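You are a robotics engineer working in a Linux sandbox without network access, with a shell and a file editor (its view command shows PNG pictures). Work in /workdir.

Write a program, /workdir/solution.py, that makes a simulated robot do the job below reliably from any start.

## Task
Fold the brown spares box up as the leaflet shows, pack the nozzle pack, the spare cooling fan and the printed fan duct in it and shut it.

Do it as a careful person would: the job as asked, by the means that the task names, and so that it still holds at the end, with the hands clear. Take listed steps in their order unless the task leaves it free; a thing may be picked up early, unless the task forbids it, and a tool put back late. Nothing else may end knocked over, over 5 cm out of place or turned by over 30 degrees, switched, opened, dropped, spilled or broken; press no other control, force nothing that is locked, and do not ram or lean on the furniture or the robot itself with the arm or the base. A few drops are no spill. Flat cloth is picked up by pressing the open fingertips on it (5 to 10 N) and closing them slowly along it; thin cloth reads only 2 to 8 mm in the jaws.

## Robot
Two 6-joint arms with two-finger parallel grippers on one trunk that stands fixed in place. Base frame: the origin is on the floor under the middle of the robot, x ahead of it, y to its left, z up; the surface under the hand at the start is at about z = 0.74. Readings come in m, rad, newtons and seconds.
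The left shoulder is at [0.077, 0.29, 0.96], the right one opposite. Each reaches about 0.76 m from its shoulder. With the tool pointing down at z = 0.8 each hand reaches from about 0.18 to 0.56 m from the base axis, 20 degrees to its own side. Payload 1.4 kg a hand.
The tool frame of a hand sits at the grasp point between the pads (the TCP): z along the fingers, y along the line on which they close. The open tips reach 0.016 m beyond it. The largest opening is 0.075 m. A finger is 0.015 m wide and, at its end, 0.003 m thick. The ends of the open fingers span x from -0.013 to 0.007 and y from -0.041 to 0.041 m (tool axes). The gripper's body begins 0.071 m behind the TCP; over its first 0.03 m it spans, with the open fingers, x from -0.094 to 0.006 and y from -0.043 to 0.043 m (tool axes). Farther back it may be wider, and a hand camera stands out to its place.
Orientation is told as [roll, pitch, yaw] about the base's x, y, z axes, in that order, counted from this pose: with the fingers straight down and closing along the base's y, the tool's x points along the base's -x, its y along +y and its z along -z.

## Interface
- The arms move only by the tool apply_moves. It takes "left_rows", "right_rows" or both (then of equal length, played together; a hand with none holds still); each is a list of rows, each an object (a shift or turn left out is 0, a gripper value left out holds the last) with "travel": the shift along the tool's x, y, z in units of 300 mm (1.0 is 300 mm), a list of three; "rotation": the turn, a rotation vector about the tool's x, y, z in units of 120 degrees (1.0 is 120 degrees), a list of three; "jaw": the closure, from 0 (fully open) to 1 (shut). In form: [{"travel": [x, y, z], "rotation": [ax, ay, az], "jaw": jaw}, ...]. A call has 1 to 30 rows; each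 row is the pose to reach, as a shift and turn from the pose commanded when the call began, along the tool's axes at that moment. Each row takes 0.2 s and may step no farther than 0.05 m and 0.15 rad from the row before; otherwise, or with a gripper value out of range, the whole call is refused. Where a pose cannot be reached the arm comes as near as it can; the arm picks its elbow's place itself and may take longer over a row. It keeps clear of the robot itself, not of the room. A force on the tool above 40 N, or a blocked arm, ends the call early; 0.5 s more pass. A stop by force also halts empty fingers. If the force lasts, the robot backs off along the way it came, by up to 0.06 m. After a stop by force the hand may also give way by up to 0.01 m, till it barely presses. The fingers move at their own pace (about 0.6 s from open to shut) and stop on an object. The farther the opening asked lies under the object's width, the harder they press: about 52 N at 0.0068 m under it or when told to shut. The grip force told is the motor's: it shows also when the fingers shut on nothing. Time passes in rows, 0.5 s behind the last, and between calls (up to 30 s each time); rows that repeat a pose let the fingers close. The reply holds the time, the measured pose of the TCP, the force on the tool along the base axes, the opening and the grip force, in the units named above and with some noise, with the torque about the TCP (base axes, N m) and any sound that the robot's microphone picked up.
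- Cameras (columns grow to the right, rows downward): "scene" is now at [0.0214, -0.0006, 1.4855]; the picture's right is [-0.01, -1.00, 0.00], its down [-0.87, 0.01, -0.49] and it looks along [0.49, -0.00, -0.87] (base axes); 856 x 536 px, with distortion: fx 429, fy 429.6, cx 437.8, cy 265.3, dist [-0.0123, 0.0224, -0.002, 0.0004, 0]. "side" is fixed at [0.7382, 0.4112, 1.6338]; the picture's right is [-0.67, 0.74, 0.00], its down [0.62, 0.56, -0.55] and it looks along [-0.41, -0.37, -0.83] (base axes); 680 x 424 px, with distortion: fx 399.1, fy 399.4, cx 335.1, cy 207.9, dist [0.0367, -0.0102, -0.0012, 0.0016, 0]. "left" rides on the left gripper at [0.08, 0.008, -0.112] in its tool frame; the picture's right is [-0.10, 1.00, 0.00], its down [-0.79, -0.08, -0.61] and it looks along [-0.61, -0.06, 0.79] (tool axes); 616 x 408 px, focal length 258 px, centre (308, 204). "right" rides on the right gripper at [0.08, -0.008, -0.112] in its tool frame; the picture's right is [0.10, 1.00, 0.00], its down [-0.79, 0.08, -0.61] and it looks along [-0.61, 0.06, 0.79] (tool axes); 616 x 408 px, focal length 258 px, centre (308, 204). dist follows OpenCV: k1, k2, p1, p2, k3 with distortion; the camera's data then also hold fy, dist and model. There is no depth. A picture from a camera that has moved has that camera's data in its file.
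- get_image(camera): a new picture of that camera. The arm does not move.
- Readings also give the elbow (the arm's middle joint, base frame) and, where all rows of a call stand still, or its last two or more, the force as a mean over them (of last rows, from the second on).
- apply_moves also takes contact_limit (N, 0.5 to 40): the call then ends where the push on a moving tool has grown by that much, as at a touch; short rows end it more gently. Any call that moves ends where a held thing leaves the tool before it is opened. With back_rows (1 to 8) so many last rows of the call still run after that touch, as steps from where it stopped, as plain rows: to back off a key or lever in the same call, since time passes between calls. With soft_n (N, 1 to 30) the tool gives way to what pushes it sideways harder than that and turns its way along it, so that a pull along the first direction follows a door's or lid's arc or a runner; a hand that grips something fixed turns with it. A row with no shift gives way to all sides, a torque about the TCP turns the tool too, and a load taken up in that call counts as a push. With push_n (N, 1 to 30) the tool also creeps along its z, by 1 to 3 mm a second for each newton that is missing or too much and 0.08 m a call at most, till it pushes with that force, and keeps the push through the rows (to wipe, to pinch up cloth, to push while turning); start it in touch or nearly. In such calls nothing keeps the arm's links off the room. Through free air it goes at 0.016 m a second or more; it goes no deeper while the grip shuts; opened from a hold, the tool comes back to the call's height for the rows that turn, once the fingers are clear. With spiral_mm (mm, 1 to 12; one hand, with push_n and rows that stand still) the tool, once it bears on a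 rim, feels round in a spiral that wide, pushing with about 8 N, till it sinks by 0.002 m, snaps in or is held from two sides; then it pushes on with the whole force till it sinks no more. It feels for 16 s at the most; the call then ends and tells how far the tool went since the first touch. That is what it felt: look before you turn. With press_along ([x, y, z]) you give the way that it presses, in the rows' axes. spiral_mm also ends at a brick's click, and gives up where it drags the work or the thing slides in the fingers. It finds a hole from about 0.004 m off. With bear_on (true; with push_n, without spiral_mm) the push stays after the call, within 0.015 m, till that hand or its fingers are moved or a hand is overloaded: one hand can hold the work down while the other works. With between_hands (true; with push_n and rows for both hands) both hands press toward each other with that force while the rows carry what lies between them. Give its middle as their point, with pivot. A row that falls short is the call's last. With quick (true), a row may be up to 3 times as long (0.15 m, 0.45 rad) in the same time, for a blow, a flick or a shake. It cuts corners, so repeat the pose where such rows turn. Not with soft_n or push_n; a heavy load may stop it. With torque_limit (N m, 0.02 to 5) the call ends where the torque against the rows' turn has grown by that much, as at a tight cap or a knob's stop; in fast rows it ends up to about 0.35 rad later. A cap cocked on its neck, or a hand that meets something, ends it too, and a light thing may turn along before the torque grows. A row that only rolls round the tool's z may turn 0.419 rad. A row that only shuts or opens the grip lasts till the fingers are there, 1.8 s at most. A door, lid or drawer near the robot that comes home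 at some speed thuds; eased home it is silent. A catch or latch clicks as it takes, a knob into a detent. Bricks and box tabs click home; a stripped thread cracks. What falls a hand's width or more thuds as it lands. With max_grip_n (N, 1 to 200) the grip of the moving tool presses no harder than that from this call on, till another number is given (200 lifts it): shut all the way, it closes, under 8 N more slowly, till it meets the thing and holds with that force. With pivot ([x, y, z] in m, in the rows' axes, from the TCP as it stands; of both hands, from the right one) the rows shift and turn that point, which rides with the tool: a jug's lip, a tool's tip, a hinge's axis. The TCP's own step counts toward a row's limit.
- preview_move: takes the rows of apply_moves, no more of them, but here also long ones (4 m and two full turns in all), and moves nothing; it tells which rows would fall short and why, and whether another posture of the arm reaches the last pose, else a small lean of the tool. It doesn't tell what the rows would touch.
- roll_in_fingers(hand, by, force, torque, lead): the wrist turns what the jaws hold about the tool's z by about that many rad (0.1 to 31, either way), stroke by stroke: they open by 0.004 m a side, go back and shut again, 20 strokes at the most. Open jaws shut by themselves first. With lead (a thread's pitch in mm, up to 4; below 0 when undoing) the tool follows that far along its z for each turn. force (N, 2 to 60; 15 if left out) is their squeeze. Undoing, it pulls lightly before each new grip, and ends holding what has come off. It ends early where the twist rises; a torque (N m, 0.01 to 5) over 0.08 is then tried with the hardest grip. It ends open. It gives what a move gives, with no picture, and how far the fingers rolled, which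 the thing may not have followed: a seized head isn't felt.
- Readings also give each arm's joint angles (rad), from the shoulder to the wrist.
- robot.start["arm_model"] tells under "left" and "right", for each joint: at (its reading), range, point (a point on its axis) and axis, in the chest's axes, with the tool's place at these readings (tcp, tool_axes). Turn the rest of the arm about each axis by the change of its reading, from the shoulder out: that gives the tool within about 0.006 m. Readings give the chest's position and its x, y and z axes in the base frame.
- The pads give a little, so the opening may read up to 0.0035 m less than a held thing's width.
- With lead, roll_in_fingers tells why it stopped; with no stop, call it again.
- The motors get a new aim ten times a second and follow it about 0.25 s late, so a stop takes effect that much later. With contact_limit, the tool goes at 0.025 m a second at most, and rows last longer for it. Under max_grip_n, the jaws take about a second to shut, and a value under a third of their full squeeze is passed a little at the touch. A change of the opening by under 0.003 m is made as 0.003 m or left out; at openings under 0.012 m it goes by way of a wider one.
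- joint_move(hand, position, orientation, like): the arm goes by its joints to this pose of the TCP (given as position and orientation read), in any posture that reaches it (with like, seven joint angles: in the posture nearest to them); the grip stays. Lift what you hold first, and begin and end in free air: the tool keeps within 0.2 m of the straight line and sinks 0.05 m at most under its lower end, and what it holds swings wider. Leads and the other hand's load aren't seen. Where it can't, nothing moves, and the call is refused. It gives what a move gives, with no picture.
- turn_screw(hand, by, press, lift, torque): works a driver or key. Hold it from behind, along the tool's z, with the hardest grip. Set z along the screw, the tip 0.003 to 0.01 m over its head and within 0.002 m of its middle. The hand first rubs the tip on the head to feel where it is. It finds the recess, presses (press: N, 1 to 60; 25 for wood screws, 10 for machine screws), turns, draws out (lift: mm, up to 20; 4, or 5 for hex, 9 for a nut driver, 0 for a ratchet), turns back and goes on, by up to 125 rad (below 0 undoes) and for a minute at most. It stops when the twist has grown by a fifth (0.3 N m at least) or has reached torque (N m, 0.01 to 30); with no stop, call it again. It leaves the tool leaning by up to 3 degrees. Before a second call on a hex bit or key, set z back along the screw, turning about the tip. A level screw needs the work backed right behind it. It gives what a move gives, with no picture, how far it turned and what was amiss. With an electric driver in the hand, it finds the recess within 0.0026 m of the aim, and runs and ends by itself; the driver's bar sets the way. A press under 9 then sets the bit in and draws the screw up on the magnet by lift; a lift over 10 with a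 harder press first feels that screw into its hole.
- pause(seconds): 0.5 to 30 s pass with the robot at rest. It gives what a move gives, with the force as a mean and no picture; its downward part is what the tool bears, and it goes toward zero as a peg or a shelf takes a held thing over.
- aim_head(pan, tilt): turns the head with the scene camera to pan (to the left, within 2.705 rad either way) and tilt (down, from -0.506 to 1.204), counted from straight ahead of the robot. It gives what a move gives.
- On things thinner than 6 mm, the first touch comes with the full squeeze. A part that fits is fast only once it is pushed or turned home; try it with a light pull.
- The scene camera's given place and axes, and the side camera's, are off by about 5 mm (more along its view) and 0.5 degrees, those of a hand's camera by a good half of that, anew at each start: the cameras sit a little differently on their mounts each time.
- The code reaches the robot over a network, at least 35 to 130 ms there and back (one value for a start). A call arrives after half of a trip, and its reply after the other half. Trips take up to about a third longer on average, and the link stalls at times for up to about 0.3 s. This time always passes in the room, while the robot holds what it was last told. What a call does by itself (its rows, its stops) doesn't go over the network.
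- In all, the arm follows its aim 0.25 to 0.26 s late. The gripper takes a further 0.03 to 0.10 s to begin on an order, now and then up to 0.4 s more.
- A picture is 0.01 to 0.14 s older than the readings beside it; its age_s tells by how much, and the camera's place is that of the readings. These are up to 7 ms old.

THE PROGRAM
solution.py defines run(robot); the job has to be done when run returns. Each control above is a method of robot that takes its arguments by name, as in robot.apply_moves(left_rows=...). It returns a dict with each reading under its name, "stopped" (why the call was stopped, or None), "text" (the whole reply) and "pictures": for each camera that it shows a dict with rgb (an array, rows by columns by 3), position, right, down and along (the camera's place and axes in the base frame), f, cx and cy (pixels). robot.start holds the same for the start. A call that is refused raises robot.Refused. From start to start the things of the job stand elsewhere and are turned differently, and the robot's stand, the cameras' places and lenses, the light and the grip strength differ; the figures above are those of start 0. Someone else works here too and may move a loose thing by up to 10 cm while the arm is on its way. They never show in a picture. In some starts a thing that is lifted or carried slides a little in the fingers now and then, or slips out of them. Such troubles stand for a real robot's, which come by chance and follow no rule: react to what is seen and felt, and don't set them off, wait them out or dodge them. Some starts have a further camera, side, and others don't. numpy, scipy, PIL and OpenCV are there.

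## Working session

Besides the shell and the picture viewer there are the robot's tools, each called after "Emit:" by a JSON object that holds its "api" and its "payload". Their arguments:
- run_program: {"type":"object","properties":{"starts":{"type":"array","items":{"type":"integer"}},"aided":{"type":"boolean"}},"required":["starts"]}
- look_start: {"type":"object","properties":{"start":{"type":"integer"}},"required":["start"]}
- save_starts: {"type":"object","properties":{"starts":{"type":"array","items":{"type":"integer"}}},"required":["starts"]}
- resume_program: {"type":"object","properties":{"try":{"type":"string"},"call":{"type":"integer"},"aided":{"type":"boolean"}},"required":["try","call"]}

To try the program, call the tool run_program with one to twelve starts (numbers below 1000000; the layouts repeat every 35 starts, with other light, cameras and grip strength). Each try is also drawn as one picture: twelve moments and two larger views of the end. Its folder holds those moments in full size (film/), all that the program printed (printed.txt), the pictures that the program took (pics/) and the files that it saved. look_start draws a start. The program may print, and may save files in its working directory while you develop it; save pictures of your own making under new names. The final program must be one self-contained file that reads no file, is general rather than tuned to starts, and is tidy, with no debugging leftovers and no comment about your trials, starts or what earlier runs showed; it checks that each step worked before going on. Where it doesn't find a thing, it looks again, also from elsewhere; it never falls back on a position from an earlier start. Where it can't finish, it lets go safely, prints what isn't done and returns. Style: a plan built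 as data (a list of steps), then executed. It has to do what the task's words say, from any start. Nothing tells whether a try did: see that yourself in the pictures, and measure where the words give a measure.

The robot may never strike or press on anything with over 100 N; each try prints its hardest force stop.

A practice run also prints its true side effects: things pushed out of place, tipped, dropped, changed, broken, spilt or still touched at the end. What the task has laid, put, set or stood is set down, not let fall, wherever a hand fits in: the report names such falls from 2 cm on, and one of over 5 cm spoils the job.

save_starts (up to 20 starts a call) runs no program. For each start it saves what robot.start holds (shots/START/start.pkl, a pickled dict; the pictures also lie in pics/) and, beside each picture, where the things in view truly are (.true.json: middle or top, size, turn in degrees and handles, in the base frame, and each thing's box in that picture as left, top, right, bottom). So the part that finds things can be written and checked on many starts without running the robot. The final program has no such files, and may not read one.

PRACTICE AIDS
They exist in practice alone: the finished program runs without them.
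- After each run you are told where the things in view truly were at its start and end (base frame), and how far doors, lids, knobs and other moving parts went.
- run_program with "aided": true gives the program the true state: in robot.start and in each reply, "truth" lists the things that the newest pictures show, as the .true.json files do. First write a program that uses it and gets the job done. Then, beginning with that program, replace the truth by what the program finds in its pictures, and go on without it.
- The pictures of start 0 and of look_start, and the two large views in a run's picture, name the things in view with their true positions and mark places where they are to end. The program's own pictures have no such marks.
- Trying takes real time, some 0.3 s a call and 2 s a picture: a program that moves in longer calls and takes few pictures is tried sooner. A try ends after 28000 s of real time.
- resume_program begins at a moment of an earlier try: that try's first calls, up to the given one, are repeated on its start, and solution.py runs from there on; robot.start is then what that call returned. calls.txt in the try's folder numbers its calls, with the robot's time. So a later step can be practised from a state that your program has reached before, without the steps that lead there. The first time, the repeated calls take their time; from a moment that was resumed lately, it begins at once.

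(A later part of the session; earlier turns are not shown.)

```bash
cd /workdir; cat src/00_head.py src/10_box.py src/20_arm.py
```

```text
"""Fold the spares box as its leaflet shows, pack the three spares in it and shut it."""
import re
from contextlib import suppress
from functools import partial
from itertools import product

import cv2
import numpy as np
from scipy.spatial.transform import Rotation

HANDS = ("left", "right")
OTHER = {"left": "right", "right": "left"}
TABLE = 0.74
X, Y, Z = np.eye(3)


class Setback(Exception):
    """A step did not work out; the message says what is amiss."""


class Slipped(Setback):
    """What the fingers held has left them."""


# ---------------------------------------------------------------- geometry

def sin(degrees):
    return np.sin(np.radians(degrees))


def cos(degrees):
    return np.cos(np.radians(degrees))


def norm(v):
    return np.linalg.norm(v, axis=-1)


def unit(v):
    v = np.asarray(v, float)
    return v / np.maximum(norm(v), 1e-12)[..., None]


def skew(a):
    return np.array([[0, -a[2], a[1]], [a[2], 0, -a[0]], [-a[1], a[0], 0.0]])


def turn(vector):
    """Rotation matrix of a rotation vector (rad)."""
    angle = np.sqrt(np.dot(vector, vector))
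    if angle < 1e-9:
        return np.eye(3)
    k = skew(np.asarray(vector) / angle)
    return np.eye(3) + np.sin(angle) * k + (1 - np.cos(angle)) * k @ k


def about(axis, degrees):
    return turn(np.asarray(axis, float) * np.radians(degrees))


def rotvec(R):
    v = np.array([R[2, 1] - R[1, 2], R[0, 2] - R[2, 0], R[1, 0] - R[0, 1]]) / 2
    s, c = np.sqrt(v @ v), (R[0, 0] + R[1, 1] + R[2, 2] - 1) / 2
    if c < -0.99:
        return Rotation.from_matrix(R).as_rotvec()
    return v * (np.arctan2(s, c) / s if s > 1e-9 else 1.0)


def squared_up(columns):
    u, _, v = np.linalg.svd(np.array(columns, float).T)
    return u @ v


def read_pose(reply, hand):
    turned = Rotation.from_euler("xyz", reply[hand + "_orientation"]).as_matrix()
    return np.array(reply[hand + "_position"], float), turned @ np.diag([-1.0, 1.0, -1.0])


# ---------------------------------------------------------------- the box's cutting pattern
# Box frame: origin in the middle of the bottom, x along its length, y toward the lid, z up.

CARD = 0.0028


def mirrored(points):
    return [(-x, y) for x, y in reversed(points)]


def whole(half):
    return half + mirrored(half)


SIDE = [(86.5, -65.7), (135.7, -65.7), (135.7, 65.7), (86.5, 65.7)]
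FRONT_EAR = [(90, -125), (124.2, -125), (134, -105.7), (134, -65.7), (90, -65.7)]
BACK_EAR = [(90, 65.7), (134, 65.7), (134, 103.3), (123.7, 122), (90, 122)]
WING = [(82, 124.5), (91, 127), (100.4, 134.6), (110.8, 147.6), (122.5, 168), (122.5, 224), (82, 239)]

# name: panel it hangs on, middle of its crease, direction away from the crease, outline (mm, lying flat)
PANELS = {
    "base": (None, (0, 0), (0, 0), whole([(86.5, -69.1), (86.5, 69.2)])),
    "sideL": ("base", (-86.5, 0), (-1, 0), mirrored(SIDE)),
    "sideR": ("base", (86.5, 0), (1, 0), SIDE),
    "fearL": ("sideL", (-112, -65.7), (0, -1), mirrored(FRONT_EAR)),
    "fearR": ("sideR", (112, -65.7), (0, -1), FRONT_EAR),
    "bearL": ("sideL", (-112, 65.7), (0, 1), mirrored(BACK_EAR)),
    "bearR": ("sideR", (112, 65.7), (0, 1), BACK_EAR),
    "front": ("base", (0, -69.1), (0, -1), whole([(86.5, -118), (86.5, -69.1)])),
    "top": ("front", (0, -118), (0, -1), whole([(84, -124.7), (84, -118)])),
    "inner": ("top", (0, -124.7), (0, -1), whole([(81, -171.5), (84, -124.7)])),
    "back": ("base", (0, 69.2), (0, 1), whole([(86.5, 69.2), (86.5, 118.1)])),
    "lid": ("back", (0, 118.1), (0, 1), whole([(82.4, 118.1), (82.4, 246.2)])),
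    "wingL": ("lid", (-82, 182), (-1, 0), mirrored(WING)),
    "wingR": ("lid", (82, 182), (1, 0), WING),
    "flap": ("lid", (0, 246.2), (0, 1), whole([(77, 246.2), (65.5, 286)])),
}
NAMES = list(PANELS)
INDEX = {name: i for i, name in enumerate(NAMES)}
PARENT = [INDEX.get(p[0], -1) for p in PANELS.values()]
PIVOT = np.array([(*p[1], 0) for p in PANELS.values()]) / 1000
AWAY = np.array([(*p[2], 0) for p in PANELS.values()], float)
AXIS = np.cross(AWAY, Z)
OUTLINE = [np.array(p[3]) / 1000 for p in PANELS.values()]


def carried():
    """carried()[i, j]: folding crease i moves panel j."""
    table = np.eye(len(NAMES), dtype=bool)
    for j in range(1, len(NAMES)):
        table[:, j] |= table[:, PARENT[j]]
    return table


def moved_by(name):
    return [other for other, moved in zip(NAMES, CARRIES[INDEX[name]]) if moved]


def half_planes(outline):
    along = np.roll(outline, -1, 0) - outline
    normals = unit(np.stack([along[:, 1], -along[:, 0]], 1))
    return normals, (normals * outline).sum(1)


CARRIES = carried()
BOUNDS = [half_planes(o) for o in OUTLINE]


def edge_samples(step=0.004):
    """Points along all panel edges: panel number, place, outward normal."""
    rows = []
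    for i, outline in enumerate(OUTLINE):
        for a, b, normal in zip(outline, np.roll(outline, -1, 0), BOUNDS[i][0]):
            count = max(1, int(norm(b - a) / step))
            for share in (np.arange(count) + 0.5) / count:
                p = a + (b - a) * share
                on_tab = NAMES[i] == "inner" and p[1] < -0.171 and 0.032 < abs(p[0]) < 0.065
                rows.append((i, *(p + normal * 0.0025 * on_tab), 0, *normal, 0))
    rows = np.array(rows)
    return rows[:, 0].astype(int), rows[:, 1:4], rows[:, 4:7]


EDGE_PANEL, EDGE_POINT, EDGE_NORMAL = edge_samples()


class Box:
    """The box at one pose with one set of crease angles (rad)."""

    def __init__(self, p, R, angles):
        self.p, self.R, self.angles = np.array(p, float), R, np.array(angles, float)
        turns, shifts = [R], [self.p]
        for i in range(1, len(NAMES)):
            fold = turn(AXIS[i] * angles[i])
            turns.append(turns[PARENT[i]] @ fold)
            shifts.append(turns[PARENT[i]] @ (PIVOT[i] - fold @ PIVOT[i]) + shifts[PARENT[i]])
        self.turns, self.shifts = np.array(turns), np.array(shifts)

    def __getitem__(self, name):
        return np.degrees(self.angles[INDEX[name]])

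    @property
    def yaw(self):
        return np.degrees(np.arctan2(self.R[1, 0], self.R[0, 0]))

    def folded(self, **degrees):
        angles = self.angles.copy()
        for name, angle in degrees.items():
            angles[INDEX[name]] = np.radians(angle)
        return Box(self.p, self.R, angles)

    def at(self, *mm, on="base"):
        """Where a point of the flat pattern (mm) now is."""
        return self.turns[INDEX[on]] @ np.array(mm) / 1000 + self.shifts[INDEX[on]]

    def corners(self, name):
        return OUTLINE[INDEX[name]] @ self.turns[INDEX[name], :, :2].T + self.shifts[INDEX[name]]

    def flat(self):
        """Names of the panels that lie on the table."""
        return [name for i, name in enumerate(NAMES) if (abs(self.angles[CARRIES[:, i]]) < 0.1).all()]

    def cast(self, eye, points, skip=None):
        """First panel on the rays from eye through points, and how far along (1 is at the point)."""
        nearest, panel = np.full(len(points), np.inf), np.full(len(points), -1)
        for i, (normals, limits) in enumerate(BOUNDS):
            origin, rays = (eye - self.shifts[i]) @ self.turns[i], (points - eye) @ self.turns[i]
            share = (np.sign(origin[2]) * CARD / 2 - origin[2]) / np.where(abs(rays[:, 2]) < 1e-9, 1e-9, rays[:, 2])
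            hit = (share > 0) & (share < nearest)
            hit &= ((origin[:2] + share[:, None] * rays[:, :2]) @ normals.T < limits).all(1)
            if skip is not None:
                hit &= skip != i
            nearest[hit], panel[hit] = share[hit], i
        return panel, nearest

    def distance(self, points, skip=()):
        """Distance of each point from the card."""
        least = np.full(points.shape[:-1], np.inf)
        for i, (normals, limits) in enumerate(BOUNDS):
            if NAMES[i] not in skip:
                local = (points - self.shifts[i]) @ self.turns[i]
                beside = norm(np.maximum(local[..., :2] @ normals.T - limits, 0))
                least = np.minimum(least, np.hypot(beside, np.maximum(abs(local[..., 2]) - CARD / 2, 0)))
        return least


class Crease:
    """A place on a crease, with angles counted from the plane of the panel that it hangs on."""

    def __init__(self, box, name, along=0.0):
        i = INDEX[name]
        parent = box.turns[PARENT[i]]
        self.axis, self.out, self.up = parent @ AXIS[i], parent @ AWAY[i], parent[:, 2]
        self.origin = box.turns[i] @ (PIVOT[i] + abs(AXIS[i]) * along / 1000) + box.shifts[i]

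    def way(self, angle):
        return self.out * cos(angle) + self.up * sin(angle)

    def at(self, radius, angle=0.0, above=0.0):
        """A point (mm) of the panel when it stands at this angle."""
        return self.origin + (self.way(angle) * radius + self.way(angle + 90) * above) / 1000

    def astride(self, angle, inner, pitch=0.0):
        """Tool axes with the hand out along the panel and the finger `inner` on its inner face."""
        z, y = -self.way(angle), inner * self.way(angle + 90)
        return np.column_stack([np.cross(y, z), y, z]) @ about(Y, pitch)


# ---------------------------------------------------------------- arms

JOINTS = [0, 1, 3, 4, 5, 6]                       # of the seven told, the third is fixed
SERVO = np.array([80, 80, 80, 10, 10, 10.0])      # N m per rad
REACH = 0.016                                     # fingertips beyond the TCP
OPEN = 0.075

# What is estimated of an arm, with its spread at the outset.
ERRORS = {
    "zero": np.radians([1.5, 1.5, 1.5, 2, 2, 2]),                 # joint zeros
    "foot": np.array([0.007, 0.007, 0.005, 0.01, 0.01, 0.01]),    # place of the arm's foot
    "mount": np.array([0.003, 0.003, 0.003, 0.006, 0.006, 0.006]),  # hand camera
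    "flex": np.array([1e-6, 0.0007, 0.0015, 0.004, 0.006, 1e-6]),   # rad per N m between motor and link
    "play": np.array([0.002, 0.0015, 0.0015, 0.003, 0.004, 0.004]),  # the rest, valid near one posture
}
USUAL_FLEX = np.array([0.001, 0.001, 0.0012, 0.012, 0.012, 0.012])
FRICTION = np.array([0.0032, 0.0062, 0.0055, 0.004, 0.0038, 0.0038])    # rad by which a joint trails
BACKLASH = np.array([0.003, 0, 0, 0, 0.001, 0.0005])


class Arm:
    """Kinematics of one arm, as read and as it truly is."""

    def __init__(self, hand, start):
        model, chest = start["arm_model"][hand], np.array(start["chest position"], float)
        self.hand = hand
        self.rest = np.array(model["at"])[JOINTS]
        self.limits = np.array(model["range"])[JOINTS].T
        self.points = np.array(model["point"])[JOINTS] + chest
        self.axes = unit(np.array(model["axis"])[JOINTS])
        self.tcp, self.tool = np.array(model["tcp"]) + chest, squared_up(model["tool_axes"])
        self.skews = np.array([skew(a) for a in self.axes])
        self.errors = {name: np.zeros(6) for name in ERRORS}
        p, R = read_pose(start, hand)
        camera = Camera(start["pictures"][hand])
        self.eye, self.eye_axes = R.T @ (camera.p - p), R.T @ camera.R
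        self.read(start)
        self.aim_here()
        self.adrift = False          # a stop leaves the commanded pose known only roughly

    def read(self, reply):
        self.q = np.array(reply[self.hand + "_joint angles"])[JOINTS]
        self.told = read_pose(reply, self.hand)
        self.gap = reply[self.hand + "_finger_gap"]
        self.grip = reply[self.hand + "_grip_force"]
        self.force = np.array(reply[self.hand + "_contact_force"])

    def aim_here(self):
        self.wanted, self.lead = self.q.copy(), np.zeros(6)
        self.aim, self.aim_pose = self.q.copy(), self.told

    def rows(self, path):
        """Rows that take the joints along the path, each aimed ahead by what its friction holds back."""
        (origin, axes), rows, self.aims = self.aim_pose, [], []
        for q, gap in path:
            self.lead = np.clip(self.lead + 2.5 * (q - self.wanted), -FRICTION, FRICTION)
            self.wanted, self.aim = q, np.clip(q + self.lead, self.limits[0] + 0.005, self.limits[1] - 0.005)
            p, R = self.aim_pose = self.chain(self.aim)[:2]
            self.aims.append((self.wanted, self.aim, self.aim_pose))
            rows.append({"travel": (axes.T @ (p - origin) / 0.3).tolist(),
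                         "rotation": (rotvec(axes.T @ R) / np.radians(120)).tolist(),
                         "jaw": float(np.clip(1 - gap / OPEN, 0, 1))})
        return rows

    def facing(self, bearing):
        """An easy posture with the arm turned this way (rad)."""
        here = np.arctan2(*np.cross(self.axes[1], Z)[1::-1])
        first = self.rest[0] + (bearing - here) * np.sign(self.axes[0, 2])
        return np.array([first, 0.4, 1.4, 1.3, 1.57, 0.0])

    def chain(self, q):
        """TCP, tool axes, joint points and joint axes by the model alone."""
        d = (q - self.rest)[:, None, None]
        steps = np.eye(3) + np.sin(d) * self.skews + (1 - np.cos(d)) * self.skews @ self.skews
        R, t, points, axes = np.eye(3), np.zeros(3), np.empty((6, 3)), np.empty((6, 3))
        for i in range(6):
            points[i], axes[i] = R @ self.points[i] + t, R @ self.axes[i]
            R = R @ steps[i]
            t = points[i] - R @ self.points[i]
        return R @ self.tcp + t, R @ self.tool, points, axes

    @staticmethod
    def jacobian(point, points, axes):
        r = point - points
        sweep = axes[:, [1, 2, 0]] * r[:, [2, 0, 1]] - axes[:, [2, 0, 1]] * r[:, [1, 2, 0]]
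        return np.vstack([sweep.T, axes.T])

    def weight(self, q):
        """Torque of the arm's own weight on each joint."""
        _, R, at, axes = self.chain(q)
        places = np.array([at[0], (at[1] + at[2]) / 2, (at[2] + at[3]) / 2, (at[3] + at[4]) / 2, at[5],
                           at[5] + 0.04 * R[:, 2]])
        weights = 9.81 * np.array([0, 1.47, 0.98, 0.47, 0.4, 0.6])
        borne = np.cumsum(weights[::-1])[::-1, None]
        lever = np.cumsum((places * weights[:, None])[::-1], 0)[::-1] - borne * at
        return axes[:, 1] * lever[:, 0] - axes[:, 0] * lever[:, 1]

    def load(self, q, aim):
        return self.weight(q) - SERVO * (aim - q)

    def slip(self, q, aim):
        """How far the links stand from their motors."""
        e = self.errors
        slack = BACKLASH * np.tanh((aim - q) / 0.002)
        return e["zero"] + e["play"] + (USUAL_FLEX + e["flex"]) * self.load(q, aim) - slack

    def true_chain(self, q, aim=None):
        p, R, points, axes = self.chain(q + self.slip(q, q if aim is None else aim))
        foot, tilt = self.points[0], turn(self.errors["foot"][3:])
        shift = foot + self.errors["foot"][:3]
        return tilt @ (p - foot) + shift, tilt @ R, (points - foot) @ tilt.T + shift, axes @ tilt.T

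    def pose(self):
        return self.true_chain(self.q, self.aim)[:2]

    def solve(self, p, R, q, margin=0.03):
        """Readings at which the tool truly has this pose, and what is left to go (m)."""
        foot, tilt = self.points[0], turn(self.errors["foot"][3:])
        p, R = tilt.T @ (p - foot - self.errors["foot"][:3]) + foot, tilt.T @ R
        for _ in range(2):
            slip, last = self.slip(q, q), np.inf
            for _ in range(30):
                here, axes_here, points, axes = self.chain(q + slip)
                error = np.r_[p - here, 0.2 * rotvec(R @ axes_here.T)]
                left = norm(error)
                if left < 5e-5 or abs(last - left) < 1e-5:
                    break
                J = self.jacobian(here, points, axes) * np.array([1, 1, 1, 0.2, 0.2, 0.2])[:, None]
                step = np.linalg.solve(J.T @ J + 5e-5 * np.eye(6), J.T @ error)
                step *= min(1, 0.4 / abs(step).max())
                q, last = np.clip(q + step, self.limits[0] + margin, self.limits[1] - margin), left
            if left > 0.01:
                break
        return q, left

    def straining(self, q, point, force, torque):
        """How far beyond q to aim so that the tool exerts this force at point, and this torque."""
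        _, _, points, axes = self.true_chain(q)
        return self.jacobian(point, points, axes).T @ np.r_[force, torque] * (1 / SERVO + USUAL_FLEX)

    def stiffness(self, point):
        """Force per shift at a point of the tool."""
        J = self.jacobian(point, *self.true_chain(self.q)[2:])[:3]
        return np.linalg.inv(J * (1 / SERVO + USUAL_FLEX) @ J.T)
```

```bash
cd /workdir; cat src/30_vision.py src/40_belief.py src/45_room.py
```

```text
# ---------------------------------------------------------------- pictures

CELL = 8              # pixels to a cell of the grid that tells where the robot shows


class Camera:
    def __init__(self, picture):
        self.p = np.array(picture["position"], float)
        self.R = squared_up([picture["right"], picture["down"], picture["along"]])
        self.told = self.p, self.R
        self.f = np.array([picture["f"], picture.get("fy", picture["f"])])
        self.centre = np.array([picture["cx"], picture["cy"]]) - 0.5
        self.dist = np.array(picture.get("dist", np.zeros(5)), float)
        self.image = cv2.GaussianBlur(np.asarray(picture["rgb"], np.float32), (0, 0), 0.6)
        self.size = np.array(self.image.shape[1::-1])
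        self.robot = np.zeros(self.size[::-1] // CELL + 1, np.uint8)

    def project(self, points):
        local = (points - self.p) @ self.R
        depth = np.maximum(local[..., 2], 1e-3)
        x, y = local[..., 0] / depth, local[..., 1] / depth
        k1, k2, p1, p2, k3 = self.dist
        r2 = np.minimum(x * x + y * y, 3)
        swell = 1 + k1 * r2 + k2 * r2 ** 2 + k3 * r2 ** 3
        return np.stack([x * swell + 2 * p1 * x * y + p2 * (r2 + 2 * x * x),
                         y * swell + p1 * (r2 + 2 * y * y) + 2 * p2 * x * y], -1) * self.f + self.centre

    def sees(self, points, border=4):
        uv = self.project(points)
        ahead = (points - self.p) @ self.R[:, 2] > np.maximum(0.03, 0.45 * norm(points - self.p))
        return ahead & (uv > border).all(-1) & (uv < self.size - 1 - border).all(-1)

    def rays(self, uv):
        matrix = np.array([[self.f[0], 0, self.centre[0]], [0, self.f[1], self.centre[1]], [0, 0, 1]])
        flat = cv2.undistortPoints(np.array(uv, float).reshape(-1, 1, 2), matrix, self.dist).reshape(-1, 2)
        return np.c_[flat, np.ones(len(flat))] @ self.R.T

    def mark_robot(self, hidden):
        cells = np.moveaxis(np.indices(self.robot.shape)[::-1], 0, -1)
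        covered = hidden(self.p, self.p + self.rays((cells + 0.5) * CELL)).reshape(self.robot.shape)
        self.robot = cv2.dilate(covered.astype(np.uint8), np.ones((5, 5), np.uint8))

    def shows_robot(self, uv):
        cells = np.clip(uv, 0, self.size - 1).astype(int) // CELL
        return self.robot[cells[..., 1], cells[..., 0]] > 0

    def colours(self, uv):
        uv = uv.astype(np.float32)
        return cv2.remap(self.image, uv[..., 0], uv[..., 1], cv2.INTER_LINEAR, borderMode=cv2.BORDER_REPLICATE)

    def across(self, points, along, out):
        """For edge points: pixel, outward normal in the picture, and pixels outward per metre moved."""
        uv = self.project(points)
        tangent = self.project(points + along * 0.001) - uv
        normal = unit(np.stack([tangent[:, 1], -tangent[:, 0]], 1))
        scale = ((self.project(points + out * 0.001) - uv) * normal).sum(1)[:, None] * 1000
        return uv, normal * np.sign(scale), out * abs(scale)

    def profiles(self, uv, normal, reach):
        steps = np.arange(-reach, reach + 1.0)
        return steps, self.colours(uv[:, None] + normal[:, None] * steps[:, None])


def warmth(rgb):
    """About 0.26 on card, 0 on grey things and below that on the mat, in light and shade alike."""
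    return (2 * rgb[..., 0] - rgb[..., 1] - rgb[..., 2]) / (rgb.sum(-1) + 20)


def best_peaks(steps, slope, score, radius, least):
    """Offset of the best peak of slope in each profile; nan where there is none."""
    peak = np.pad((slope[:, 1:-1] >= slope[:, :-2]) & (slope[:, 1:-1] > slope[:, 2:]), ((0, 0), (1, 1)))
    score = score * peak * (abs(steps) <= radius[:, None])
    k = (score * np.exp(-0.5 * (steps / radius[:, None]) ** 2)).argmax(1).clip(1, len(steps) - 2)
    i = np.arange(len(k))
    before, top, after = slope[i, k - 1], slope[i, k], slope[i, k + 1]
    fine = np.clip(0.5 * (before - after) / np.minimum(before - 2 * top + after, -1e-6), -1, 1)
    return np.where(score[i, k] > least, steps[k] + fine, np.nan)


class Edges:
    """The box's edges that a camera should see."""

    def __init__(self, camera, box, hidden=None):
        turns, shifts = box.turns[EDGE_PANEL], box.shifts[EDGE_PANEL]
        eye = np.einsum("nij,ni->nj", turns, camera.p - shifts)
        face = np.sign(eye[:, 2]) * np.where(((eye - EDGE_POINT) * EDGE_NORMAL).sum(1) > 0, -1, 1)
        points = np.einsum("nij,nj->ni", turns, EDGE_POINT + face[:, None] * Z * CARD / 2) + shifts
        normals = np.einsum("nij,nj->ni", turns, EDGE_NORMAL)
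        along = np.cross(turns[:, :, 2], normals)
        out = np.cross(unit(points - camera.p), along)
        k = np.flatnonzero(camera.sees(points) & (norm(out) > 0.3))
        if hidden is not None:
            k = k[~hidden(camera.p, points[k])]
        points, along, out, distance = points[k], along[k], unit(out[k]), norm(points[k] - camera.p)
        outward = 0.004 * normals[k] + face[k, None] * turns[k, :, 2] * CARD / 2
        out *= np.sign((outward * out).sum(1))[:, None]
        pixel = out * (distance / camera.f[0])[:, None]
        _, near = box.cast(camera.p, points - 1.5 * pixel, EDGE_PANEL[k])
        behind, beyond = box.cast(camera.p, points + 3 * pixel)
        level = abs((box.turns[behind, :, 2] * turns[k, :, 2]).sum(1)) > 0.9
        keep = (np.minimum(near, beyond) > 1 - 0.003 / distance) & ~(level & (abs(beyond - 1) * distance < 0.012))
        self.camera, self.panel, self.on_card = camera, EDGE_PANEL[k[keep]], behind[keep] >= 0
        self.points = points[keep]
        self.uv, self.normal, self.pull = camera.across(points[keep], along[keep], out[keep])

    def strengths(self, reach):
        steps, rgb = self.camera.profiles(self.uv, self.normal, reach + 4)
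        light, warm = rgb.sum(-1), warmth(rgb)
        inside, outside = (warm[:, :-6] + warm[:, 1:-5]) / 2, (warm[:, 6:] + warm[:, 5:-1]) / 2
        tint = 2 * rgb[..., 0] - rgb[..., 1] - rgb[..., 2]
        fade, shade = tint[:, 2:-4] - tint[:, 4:-2], abs(light[:, 2:-4] - light[:, 4:-2])
        finger = (light[:, 6:] < 0.45 * light[:, :-6]) & (outside > -0.05)
        finger &= self.camera.shows_robot(self.uv[:, None] + self.normal[:, None] * steps[6:, None])
        card = (inside > 0.13) & (inside < 0.42)
        against_room = np.where(card & (outside < 0.09) & ~finger, fade / (light[:, :-6] + 60), 0)
        against_card = np.where(card & (outside > 0.13), shade / (light[:, :-6] + light[:, 6:] + 60), 0)
        on_card = self.on_card[:, None]
        return steps[3:-3], np.where(on_card, shade, fade), np.where(on_card, against_card, against_room)

    def offsets(self, radius):
        """How many pixels farther out each edge is found; nan where it is not."""
        return best_peaks(*self.strengths(int(radius.max())), radius, 0.025)

    def fits(self, within=1.5):
        """Which edge points are found within so many pixels of their place."""
        if len(self.uv) == 0:
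            return np.zeros(0, bool)
        return abs(self.offsets(np.full(len(self.uv), int(within + 1.5)))) < within


def merit(fits):
    return fits.sum() - 0.5 * (~fits).sum()


FINGER_LINE = np.array([(7, 6.6, -8), (7, 2.7, 15), (6.6, 0, 15.7), (-5, 0, 16), (-14, 0, 6)]) / 1000


def finger_edges(gap):
    """Points and directions along the outline of both fingertips, in the tool frame."""
    points, along = [], []
    for side in (-1, 1):
        line = (FINGER_LINE + Y * gap / 2) * [1, side, 1]
        for j, (a, b) in enumerate(zip(line, line[1:])):
            for share in [0.5] * 4 if j == 1 else np.linspace(0.2, 0.85, 5):
                points.append(a + (b - a) * share)
                along.append(unit(b - a) * side)
    return np.array(points), np.array(along)


# ---------------------------------------------------------------- what is known of box, arms and cameras

def layout():
    sizes = [("box", 6), ("creases", len(NAMES)), ("scene", 6)]
    sizes += [((hand, name), 6) for hand in HANDS for name in ERRORS]
    ends = np.cumsum([size for _, size in sizes])
    return {key: slice(end - size, end) for (key, size), end in zip(sizes, ends)}, ends[-1]


SLOT, STATES = layout()


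class Belief:
    """A Kalman filter over the box's pose and creases and the errors of arms and cameras."""

    def __init__(self, arms):
        self.arms = arms
        self.box = Box([0.4, 0, TABLE + CARD / 2], np.eye(3), np.zeros(len(NAMES)))
        self.P = np.eye(STATES) * 1e-12
        self.locked = []      # creases that can no longer move
        self.forget_scene()
        for hand in HANDS:
            for name, spread in ERRORS.items():
                self.doubt(SLOT[hand, name], spread)
        self.seen_at = {hand: arms[hand].q.copy() for hand in HANDS}

    def doubt(self, slot, spread):
        """Forget these states but for the given spread."""
        self.P[slot, :] = self.P[:, slot] = 0
        self.P[slot, slot] = np.diag(np.square(spread) + 1e-12)

    def forget_scene(self):
        self.scene = np.zeros(6)
        self.doubt(SLOT["scene"], [0.005, 0.005, 0.007, 0.009, 0.009, 0.009])

    def place(self, x, y, yaw, shift=0.008, twist=2.0):
        """The box lies on the table about here."""
        self.box = Box([x, y, TABLE + CARD / 2], about(Z, yaw), self.box.angles)
        self.doubt(SLOT["box"], [shift, shift, 0.0003, 0.002, 0.002, np.radians(twist)])

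    def loosen(self, shift, twist, bend=2):
        """The box may have slid (m, degrees), and its raised panels may have been nudged (degrees)."""
        self.P[SLOT["box"], SLOT["box"]] += np.diag([shift, shift, 0, 0, 0, np.radians(twist)]) ** 2
        raised = [abs(self.box[name]) > 6 and name not in self.locked for name in NAMES]
        self.P[SLOT["creases"], SLOT["creases"]] += np.diag(np.radians(bend) * np.array(raised)) ** 2

    def distrust_arms(self):
        """What was learnt of the arms' errors may be partly wrong."""
        for hand, (name, spread) in product(HANDS, ERRORS.items()):
            self.P[SLOT[hand, name], SLOT[hand, name]] += np.diag(np.square(0.1 * spread))

    def expect(self, spread, **degrees):
        self.box = self.box.folded(**degrees)
        for name in degrees:
            i = SLOT["creases"].start + INDEX[name]
            self.doubt(slice(i, i + 1), [np.radians(spread)])

    def lock(self, *names):
        """These creases are held square from now on."""
        self.expect(0.3, **dict.fromkeys(names, 89.7))
        self.locked += names

    def unsettle(self, *names):
        """These creases are about to be bent, and may end at any angle."""
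        self.expect(30, **{name: self.box[name] for name in names})

    def spread(self, name):
        i = SLOT["creases"].start + INDEX[name]
        return np.degrees(np.sqrt(self.P[i, i]))

    def snapshot(self):
        return self.box, self.scene, {hand: dict(arm.errors) for hand, arm in self.arms.items()}, self.P.copy()

    def go_back(self, snapshot):
        self.shift_from(snapshot, np.zeros(STATES))
        self.P = snapshot[3].copy()

    def shift_from(self, snapshot, dx):
        box, scene, errors, _ = snapshot
        move = dx[SLOT["box"]]
        self.box = Box(box.p + move[:3], turn(move[3:]) @ box.R, box.angles + dx[SLOT["creases"]])
        self.scene = scene + dx[SLOT["scene"]]
        for hand, arm in self.arms.items():
            arm.errors = {name: errors[hand][name] + dx[SLOT[hand, name]] for name in ERRORS}

    def fade_play(self, hand):
        """What a picture told of an arm's play holds only near that posture."""
        arm, slot = self.arms[hand], SLOT[hand, "play"]
        kept = 0.9 * np.exp(-norm(arm.q - self.seen_at[hand]) / 0.3)
        self.P[slot, :] *= kept
        self.P[:, slot] *= kept
        self.P[slot, slot] += np.diag(ERRORS["play"] ** 2) * (1 - kept ** 2)
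        arm.errors["play"] = arm.errors["play"] * kept
        self.seen_at[hand] = arm.q.copy()

    def set_camera(self, camera, name):
        """Put the camera where it truly is; return how it moves with each state."""
        J = np.zeros((6, STATES))
        if name not in HANDS:
            camera.p, camera.R = camera.told[0] + self.scene[:3], turn(self.scene[3:]) @ camera.told[1]
            J[:, SLOT["scene"]] = np.eye(6)
            return J
        arm = self.arms[name]
        p, R, points, axes = arm.true_chain(arm.q, arm.aim)
        mount = arm.errors["mount"]
        camera.p, camera.R = p + R @ (arm.eye + mount[:3]), R @ turn(mount[3:]) @ arm.eye_axes
        joints = arm.jacobian(camera.p, points, axes)
        J[:, SLOT[name, "zero"]] = J[:, SLOT[name, "play"]] = joints
        J[:, SLOT[name, "flex"]] = joints * arm.load(arm.q, arm.aim)
        J[:, SLOT[name, "mount"]] = np.kron(np.eye(2), R)
        J[:, SLOT[name, "foot"]] = np.block([[np.eye(3), -skew(camera.p - points[0])], [np.zeros((3, 3)), np.eye(3)]])
        return J

    def box_rows(self, edges, camera_moves):
        """Pixels that each edge point moves outward per unit of each state."""
        box, pull, points = self.box, edges.pull, edges.points
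        H = -np.c_[pull, np.cross(points - edges.camera.p, pull)] @ camera_moves
        H[:, SLOT["box"]] += np.c_[pull, np.cross(points - box.p, pull)]
        for i in range(1, len(NAMES)):
            pivot, axis = box.turns[i] @ PIVOT[i] + box.shifts[i], box.turns[i] @ AXIS[i]
            H[:, SLOT["creases"].start + i] = np.cross(points - pivot, pull) @ axis * CARRIES[i, edges.panel]
        return H

    def refine(self, measure, radii):
        """Fit the states to what measure(radius, P) finds, searching ever more narrowly."""
        start, dx, P = self.snapshot(), np.zeros(STATES), self.P
        prior = np.linalg.inv(self.P)
        for radius in radii:
            H, offsets, noise, searched = measure(radius, self.P)
            found = np.isfinite(offsets)
            H, offsets, noise, step = H[found], offsets[found], noise[found], np.zeros(STATES)
            for _ in range(5):
                weight = 1 / (1 + ((offsets - H @ step) / np.maximum(0.7, searched[found] / 4)) ** 2) / noise ** 2
                P = np.linalg.inv(H.T * weight @ H + prior)
                step = P @ (H.T * weight @ offsets - prior @ dx)
            dx = dx + step
            self.shift_from(start, dx)
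        self.P = (P + P.T) / 2

    def see_box(self, camera, name, hidden=None):
        """Take in a picture; return the box's edges in it."""
        def measure(radius, P):
            camera_moves = self.set_camera(camera, name)
            edges = Edges(camera, self.box, hidden)
            if len(edges.uv) == 0:
                return np.zeros((0, STATES)), np.zeros(0), np.zeros(0), np.zeros(0)
            H = self.box_rows(edges, camera_moves)
            searched = np.clip(2.5 * np.sqrt((H @ P * H).sum(1)), 3, radius)
            return H, edges.offsets(searched), np.where(edges.on_card, 2.0, 1.0), searched

        self.refine(measure, (40, 28, 20, 14, 9, 6, 4, 3, 3) if name in HANDS else (12, 9, 6, 4, 3, 3))
        self.set_camera(camera, name)
        return Edges(camera, self.box, hidden)

    def see_best(self, camera, name, guesses, hidden):
        """Take in a picture under that one of several guesses which it bears out best."""
        start, results = self.snapshot(), []
        for guess in guesses:
            self.go_back(start)
            guess()
            edges = self.see_box(camera, name, hidden)
            results.append((merit(edges.fits()), self.snapshot(), edges))
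        _, best, edges = max(results, key=lambda result: result[0])
        self.go_back(best)
        return edges

    def reseat(self, edges, name, hidden):
        """Where a picture fits poorly, try whether the box has been shifted."""
        def shifted(x, y):
            self.loosen(0.006, 3)
            self.box = Box(self.box.p + (x, y, 0), self.box.R, self.box.angles)

        fits, start = edges.fits(), self.snapshot()
        if fits.sum() < 0.62 * len(fits):
            shifts = [partial(shifted, *shift) for shift in ((0, 0), (0.01, 0), (-0.01, 0), (0, 0.01), (0, -0.01))]
            moved = self.see_best(edges.camera, name, shifts, hidden)
            if merit(moved.fits()) > merit(fits) + 0.15 * len(fits):
                log('    reseat',fits.sum(),moved.fits().sum(),fm(self.box.p-start[0].p,1e3))
                return moved
            self.go_back(start)
            self.set_camera(edges.camera, name)
        return edges

    def mend(self, edges, name, hidden, suspects=()):
        """Try each panel that the picture does not bear out, and the suspects, at all other angles."""
        def own(edges):
            return edges.fits()[edges.panel == INDEX[crease]]

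        def share(edges):
            return (own(edges).sum() + 2) / (len(own(edges)) + 4)

        for crease in NAMES[1:]:
            if crease in self.locked or share(edges) > 0.3 and crease not in suspects:
                continue
            start = self.snapshot()
            self.set_camera(edges.camera, name)
            boxes = [self.box.folded(**{crease: angle}) for angle in range(-50, 121, 5)]
            boxes = [box for box in boxes if box.corners(crease)[:, 2].min() > TABLE - 0.002]
            angle = max(boxes or [self.box], key=lambda box: merit(Edges(edges.camera, box, hidden).fits(4.5)))[crease]
            if abs(angle - self.box[crease]) > 7:
                self.loosen(0.001, 0.5, 3)
                self.expect(4, **{crease: angle})
                mended = self.see_box(edges.camera, name, hidden)
                gain = merit(mended.fits()) - merit(edges.fits())
                if share(mended) > 0.55 and gain > 0 and gain + merit(own(mended)) - merit(own(edges)) > 24:
                    log('    mend',crease,f'{start[0][crease]:.0f}>{self.box[crease]:.0f} share {share(mended):.2f} gain',gain)
                    edges = mended
                else:
                    self.go_back(start)
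                    self.set_camera(edges.camera, name)
        return edges

    def see_fingers(self, camera, hand):
        """The open fingertips show how the hand's camera sits on its mount."""
        arm = self.arms[hand]
        tips, along = finger_edges(arm.gap)

        def measure(radius, _):
            self.set_camera(camera, hand)
            p, R = arm.pose()
            points = tips @ R.T + p
            uv, normal, pull = camera.across(points, along @ R.T, unit(np.cross(points - camera.p, along @ R.T)))
            steps, rgb = camera.profiles(uv, normal, radius + 2)
            light, searched = rgb.sum(-1), np.full(len(uv), radius)
            slope = light[:, 2:] - light[:, :-2]
            H = np.zeros((len(uv), STATES))
            H[:, SLOT[hand, "mount"]] = -np.c_[pull @ R, np.cross(points - camera.p, pull) @ R]
            offsets = best_peaks(steps[1:-1], slope, slope / (light[:, :-2] + 60), searched, 0.2)
            return H, offsets, np.full(len(uv), 0.8), searched

        self.refine(measure, (14, 9, 5, 3, 3))


# ---------------------------------------------------------------- keeping clear

def hand_balls():
    """Balls that fill the hand: centre with the jaws shut, side that it opens to, radius."""
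    rows = []
    for depth in (0.0015, 0.007, 0.013, 0.020, 0.027, 0.035, 0.044, 0.054, 0.064, 0.074):
        r = np.interp(depth, (0, 0.026, 0.046, 0.066), (0.003, 0.007, 0.015, 0.024)) / 2
        for x in np.linspace(0.007 - r, r - 0.005 - 0.93 * depth, 2 + int(depth / 0.016)):
            rows += [(x, side * r, REACH - depth, side, r) for side in (-1, 1)]
    rows += [(x, y, -0.087, 0, 0.017) for x in (-0.079, -0.056, -0.032, -0.009) for y in (-0.03, 0, 0.03)]
    rows += [(-0.044, 0, -0.115, 0, 0.033), (-0.044, 0, -0.15, 0, 0.033)]
    rows += [(0.08, 0, -0.112, 0, 0.022), (0.045, 0, -0.122, 0, 0.012), (0.015, 0, -0.122, 0, 0.012)]
    rows = np.array(rows)
    return rows[:, :3], rows[:, 3], rows[:, 4]


HAND_BALLS, HAND_SIDES, HAND_RADII = hand_balls()
RADII = np.r_[HAND_RADII, 0.036, 0.036, np.full(9, 0.045)]
FINGER_BALLS = np.r_[HAND_SIDES != 0, np.zeros(11, bool)]


def balls(arm, q, gap):
    """Centres of the balls that fill hand and arm."""
    p, R, at, axes = arm.true_chain(q)
    hand = (HAND_BALLS + np.outer(HAND_SIDES, Y) * gap / 2) @ R.T + p
    return np.vstack([hand, at[4], at[4] + 0.025 * axes[4], np.linspace(at[3], at[2], 6),
                      np.linspace(at[2], at[1], 5)[1:4]])


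def block_distance(points, middle, axes, half):
    beyond = abs((points - middle) @ axes) - half
    return norm(np.maximum(beyond, 0)) + np.minimum(beyond.max(-1), 0)


TRUNK = np.array([-0.037, 0, 0.437]), np.eye(3), np.array([0.2, 0.42, 0.437])
LEAFLET_SIZE, LEAFLET_LEAN = np.array([0.006, 0.42, 0.297]), 30


def leaflet_block(x, y, yaw):
    """The leaflet, from the middle of its foot."""
    axes = about(Z, yaw) @ about(Y, LEAFLET_LEAN)
    return np.array([x, y, TABLE]) + axes[:, 2] * LEAFLET_SIZE[2] / 2, axes, LEAFLET_SIZE / 2


class Room:
    """What the arms have to keep clear of."""

    def __init__(self, arms):
        self.arms, self.blocks = arms, {"trunk": TRUNK}
        self.dice = np.random.default_rng(0)
        self.laden = None      # the hand that holds a spare

    def clearance(self, hand, q, gap, box=None, other=None):
        """Least room round the arm; without a box, the fingers may touch the table."""
        points = balls(self.arms[hand], q, gap)
        room = points[:, 2] - TABLE + (FINGER_BALLS if box is None else 0)
        for block in self.blocks.values():
            room = np.minimum(room, block_distance(points, *block))
        if box is not None:
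            room = np.minimum(room, box.distance(points))
        if other is not None:
            room = np.minimum(room, (norm(points[:, None] - other) - RADII).min(1) - 0.015)
        return (room - RADII).min()

    def route(self, hand, first, last, gap, box, other, margin=0.025):
        """Postures that lead from first to last through free air."""
        arm = self.arms[hand]
        ends = [self.clearance(hand, q, gap, box, other) - 0.002 for q in (first, last)]

        def free(a, b):
            for share in self.dice.permutation(np.linspace(0, 1, int(abs(b - a).max() / 0.03) + 2)):
                q = a + (b - a) * share
                wanted = min(margin, *(room + 0.03 * abs(q - end).max() for room, end in zip(ends, (first, last))))
                if self.clearance(hand, q, gap, box, other) < wanted:
                    return False
            return True

        def raised(q, lift):
            p, R = arm.true_chain(q)[:2]
            return arm.solve(p + lift, R, q, 0.15)[0]

        if free(first, last):
            return [last]
        for attempt in range(60):
            lifts = Z * (0.04 + 0.02 * min(attempt, 6)) + self.dice.normal(size=(2, 3)) * 0.05 * (attempt > 4)
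            a, b = raised(first, lifts[0]), raised(last, lifts[1])
            middle = raised((a + b) / 2, Z * 0.05 + self.dice.normal(size=3) * 0.06) if attempt > 15 else (a + b) / 2
            if free(first, a) and free(b, last) and free(a, middle) and free(middle, b):
                return [a, middle, b, last]
        raise Setback(f"the {hand} arm finds no free way")

    def hides(self, eye, points):
        """Which points an arm hides from the eye."""
        hidden = np.zeros(len(points), bool)
        length = norm(points - eye)
        rays = (points - eye) / length[:, None]
        for hand, arm in self.arms.items():
            centres = np.vstack([balls(arm, arm.q, arm.gap), arm.pose()[0]]) - eye
            radii = np.r_[RADII, arm.gap / 2 * (hand == self.laden)]
            ahead = rays @ centres.T
            inside = norm(centres) ** 2 - ahead ** 2 < (1.2 * radii + 0.004 * (radii > 0)) ** 2
            hidden |= (inside & (ahead > radii) & (ahead < length[:, None]) & (norm(centres) > 1.6 * radii)
                       & (norm(centres) > 0.045)).any(1)
        return hidden
```

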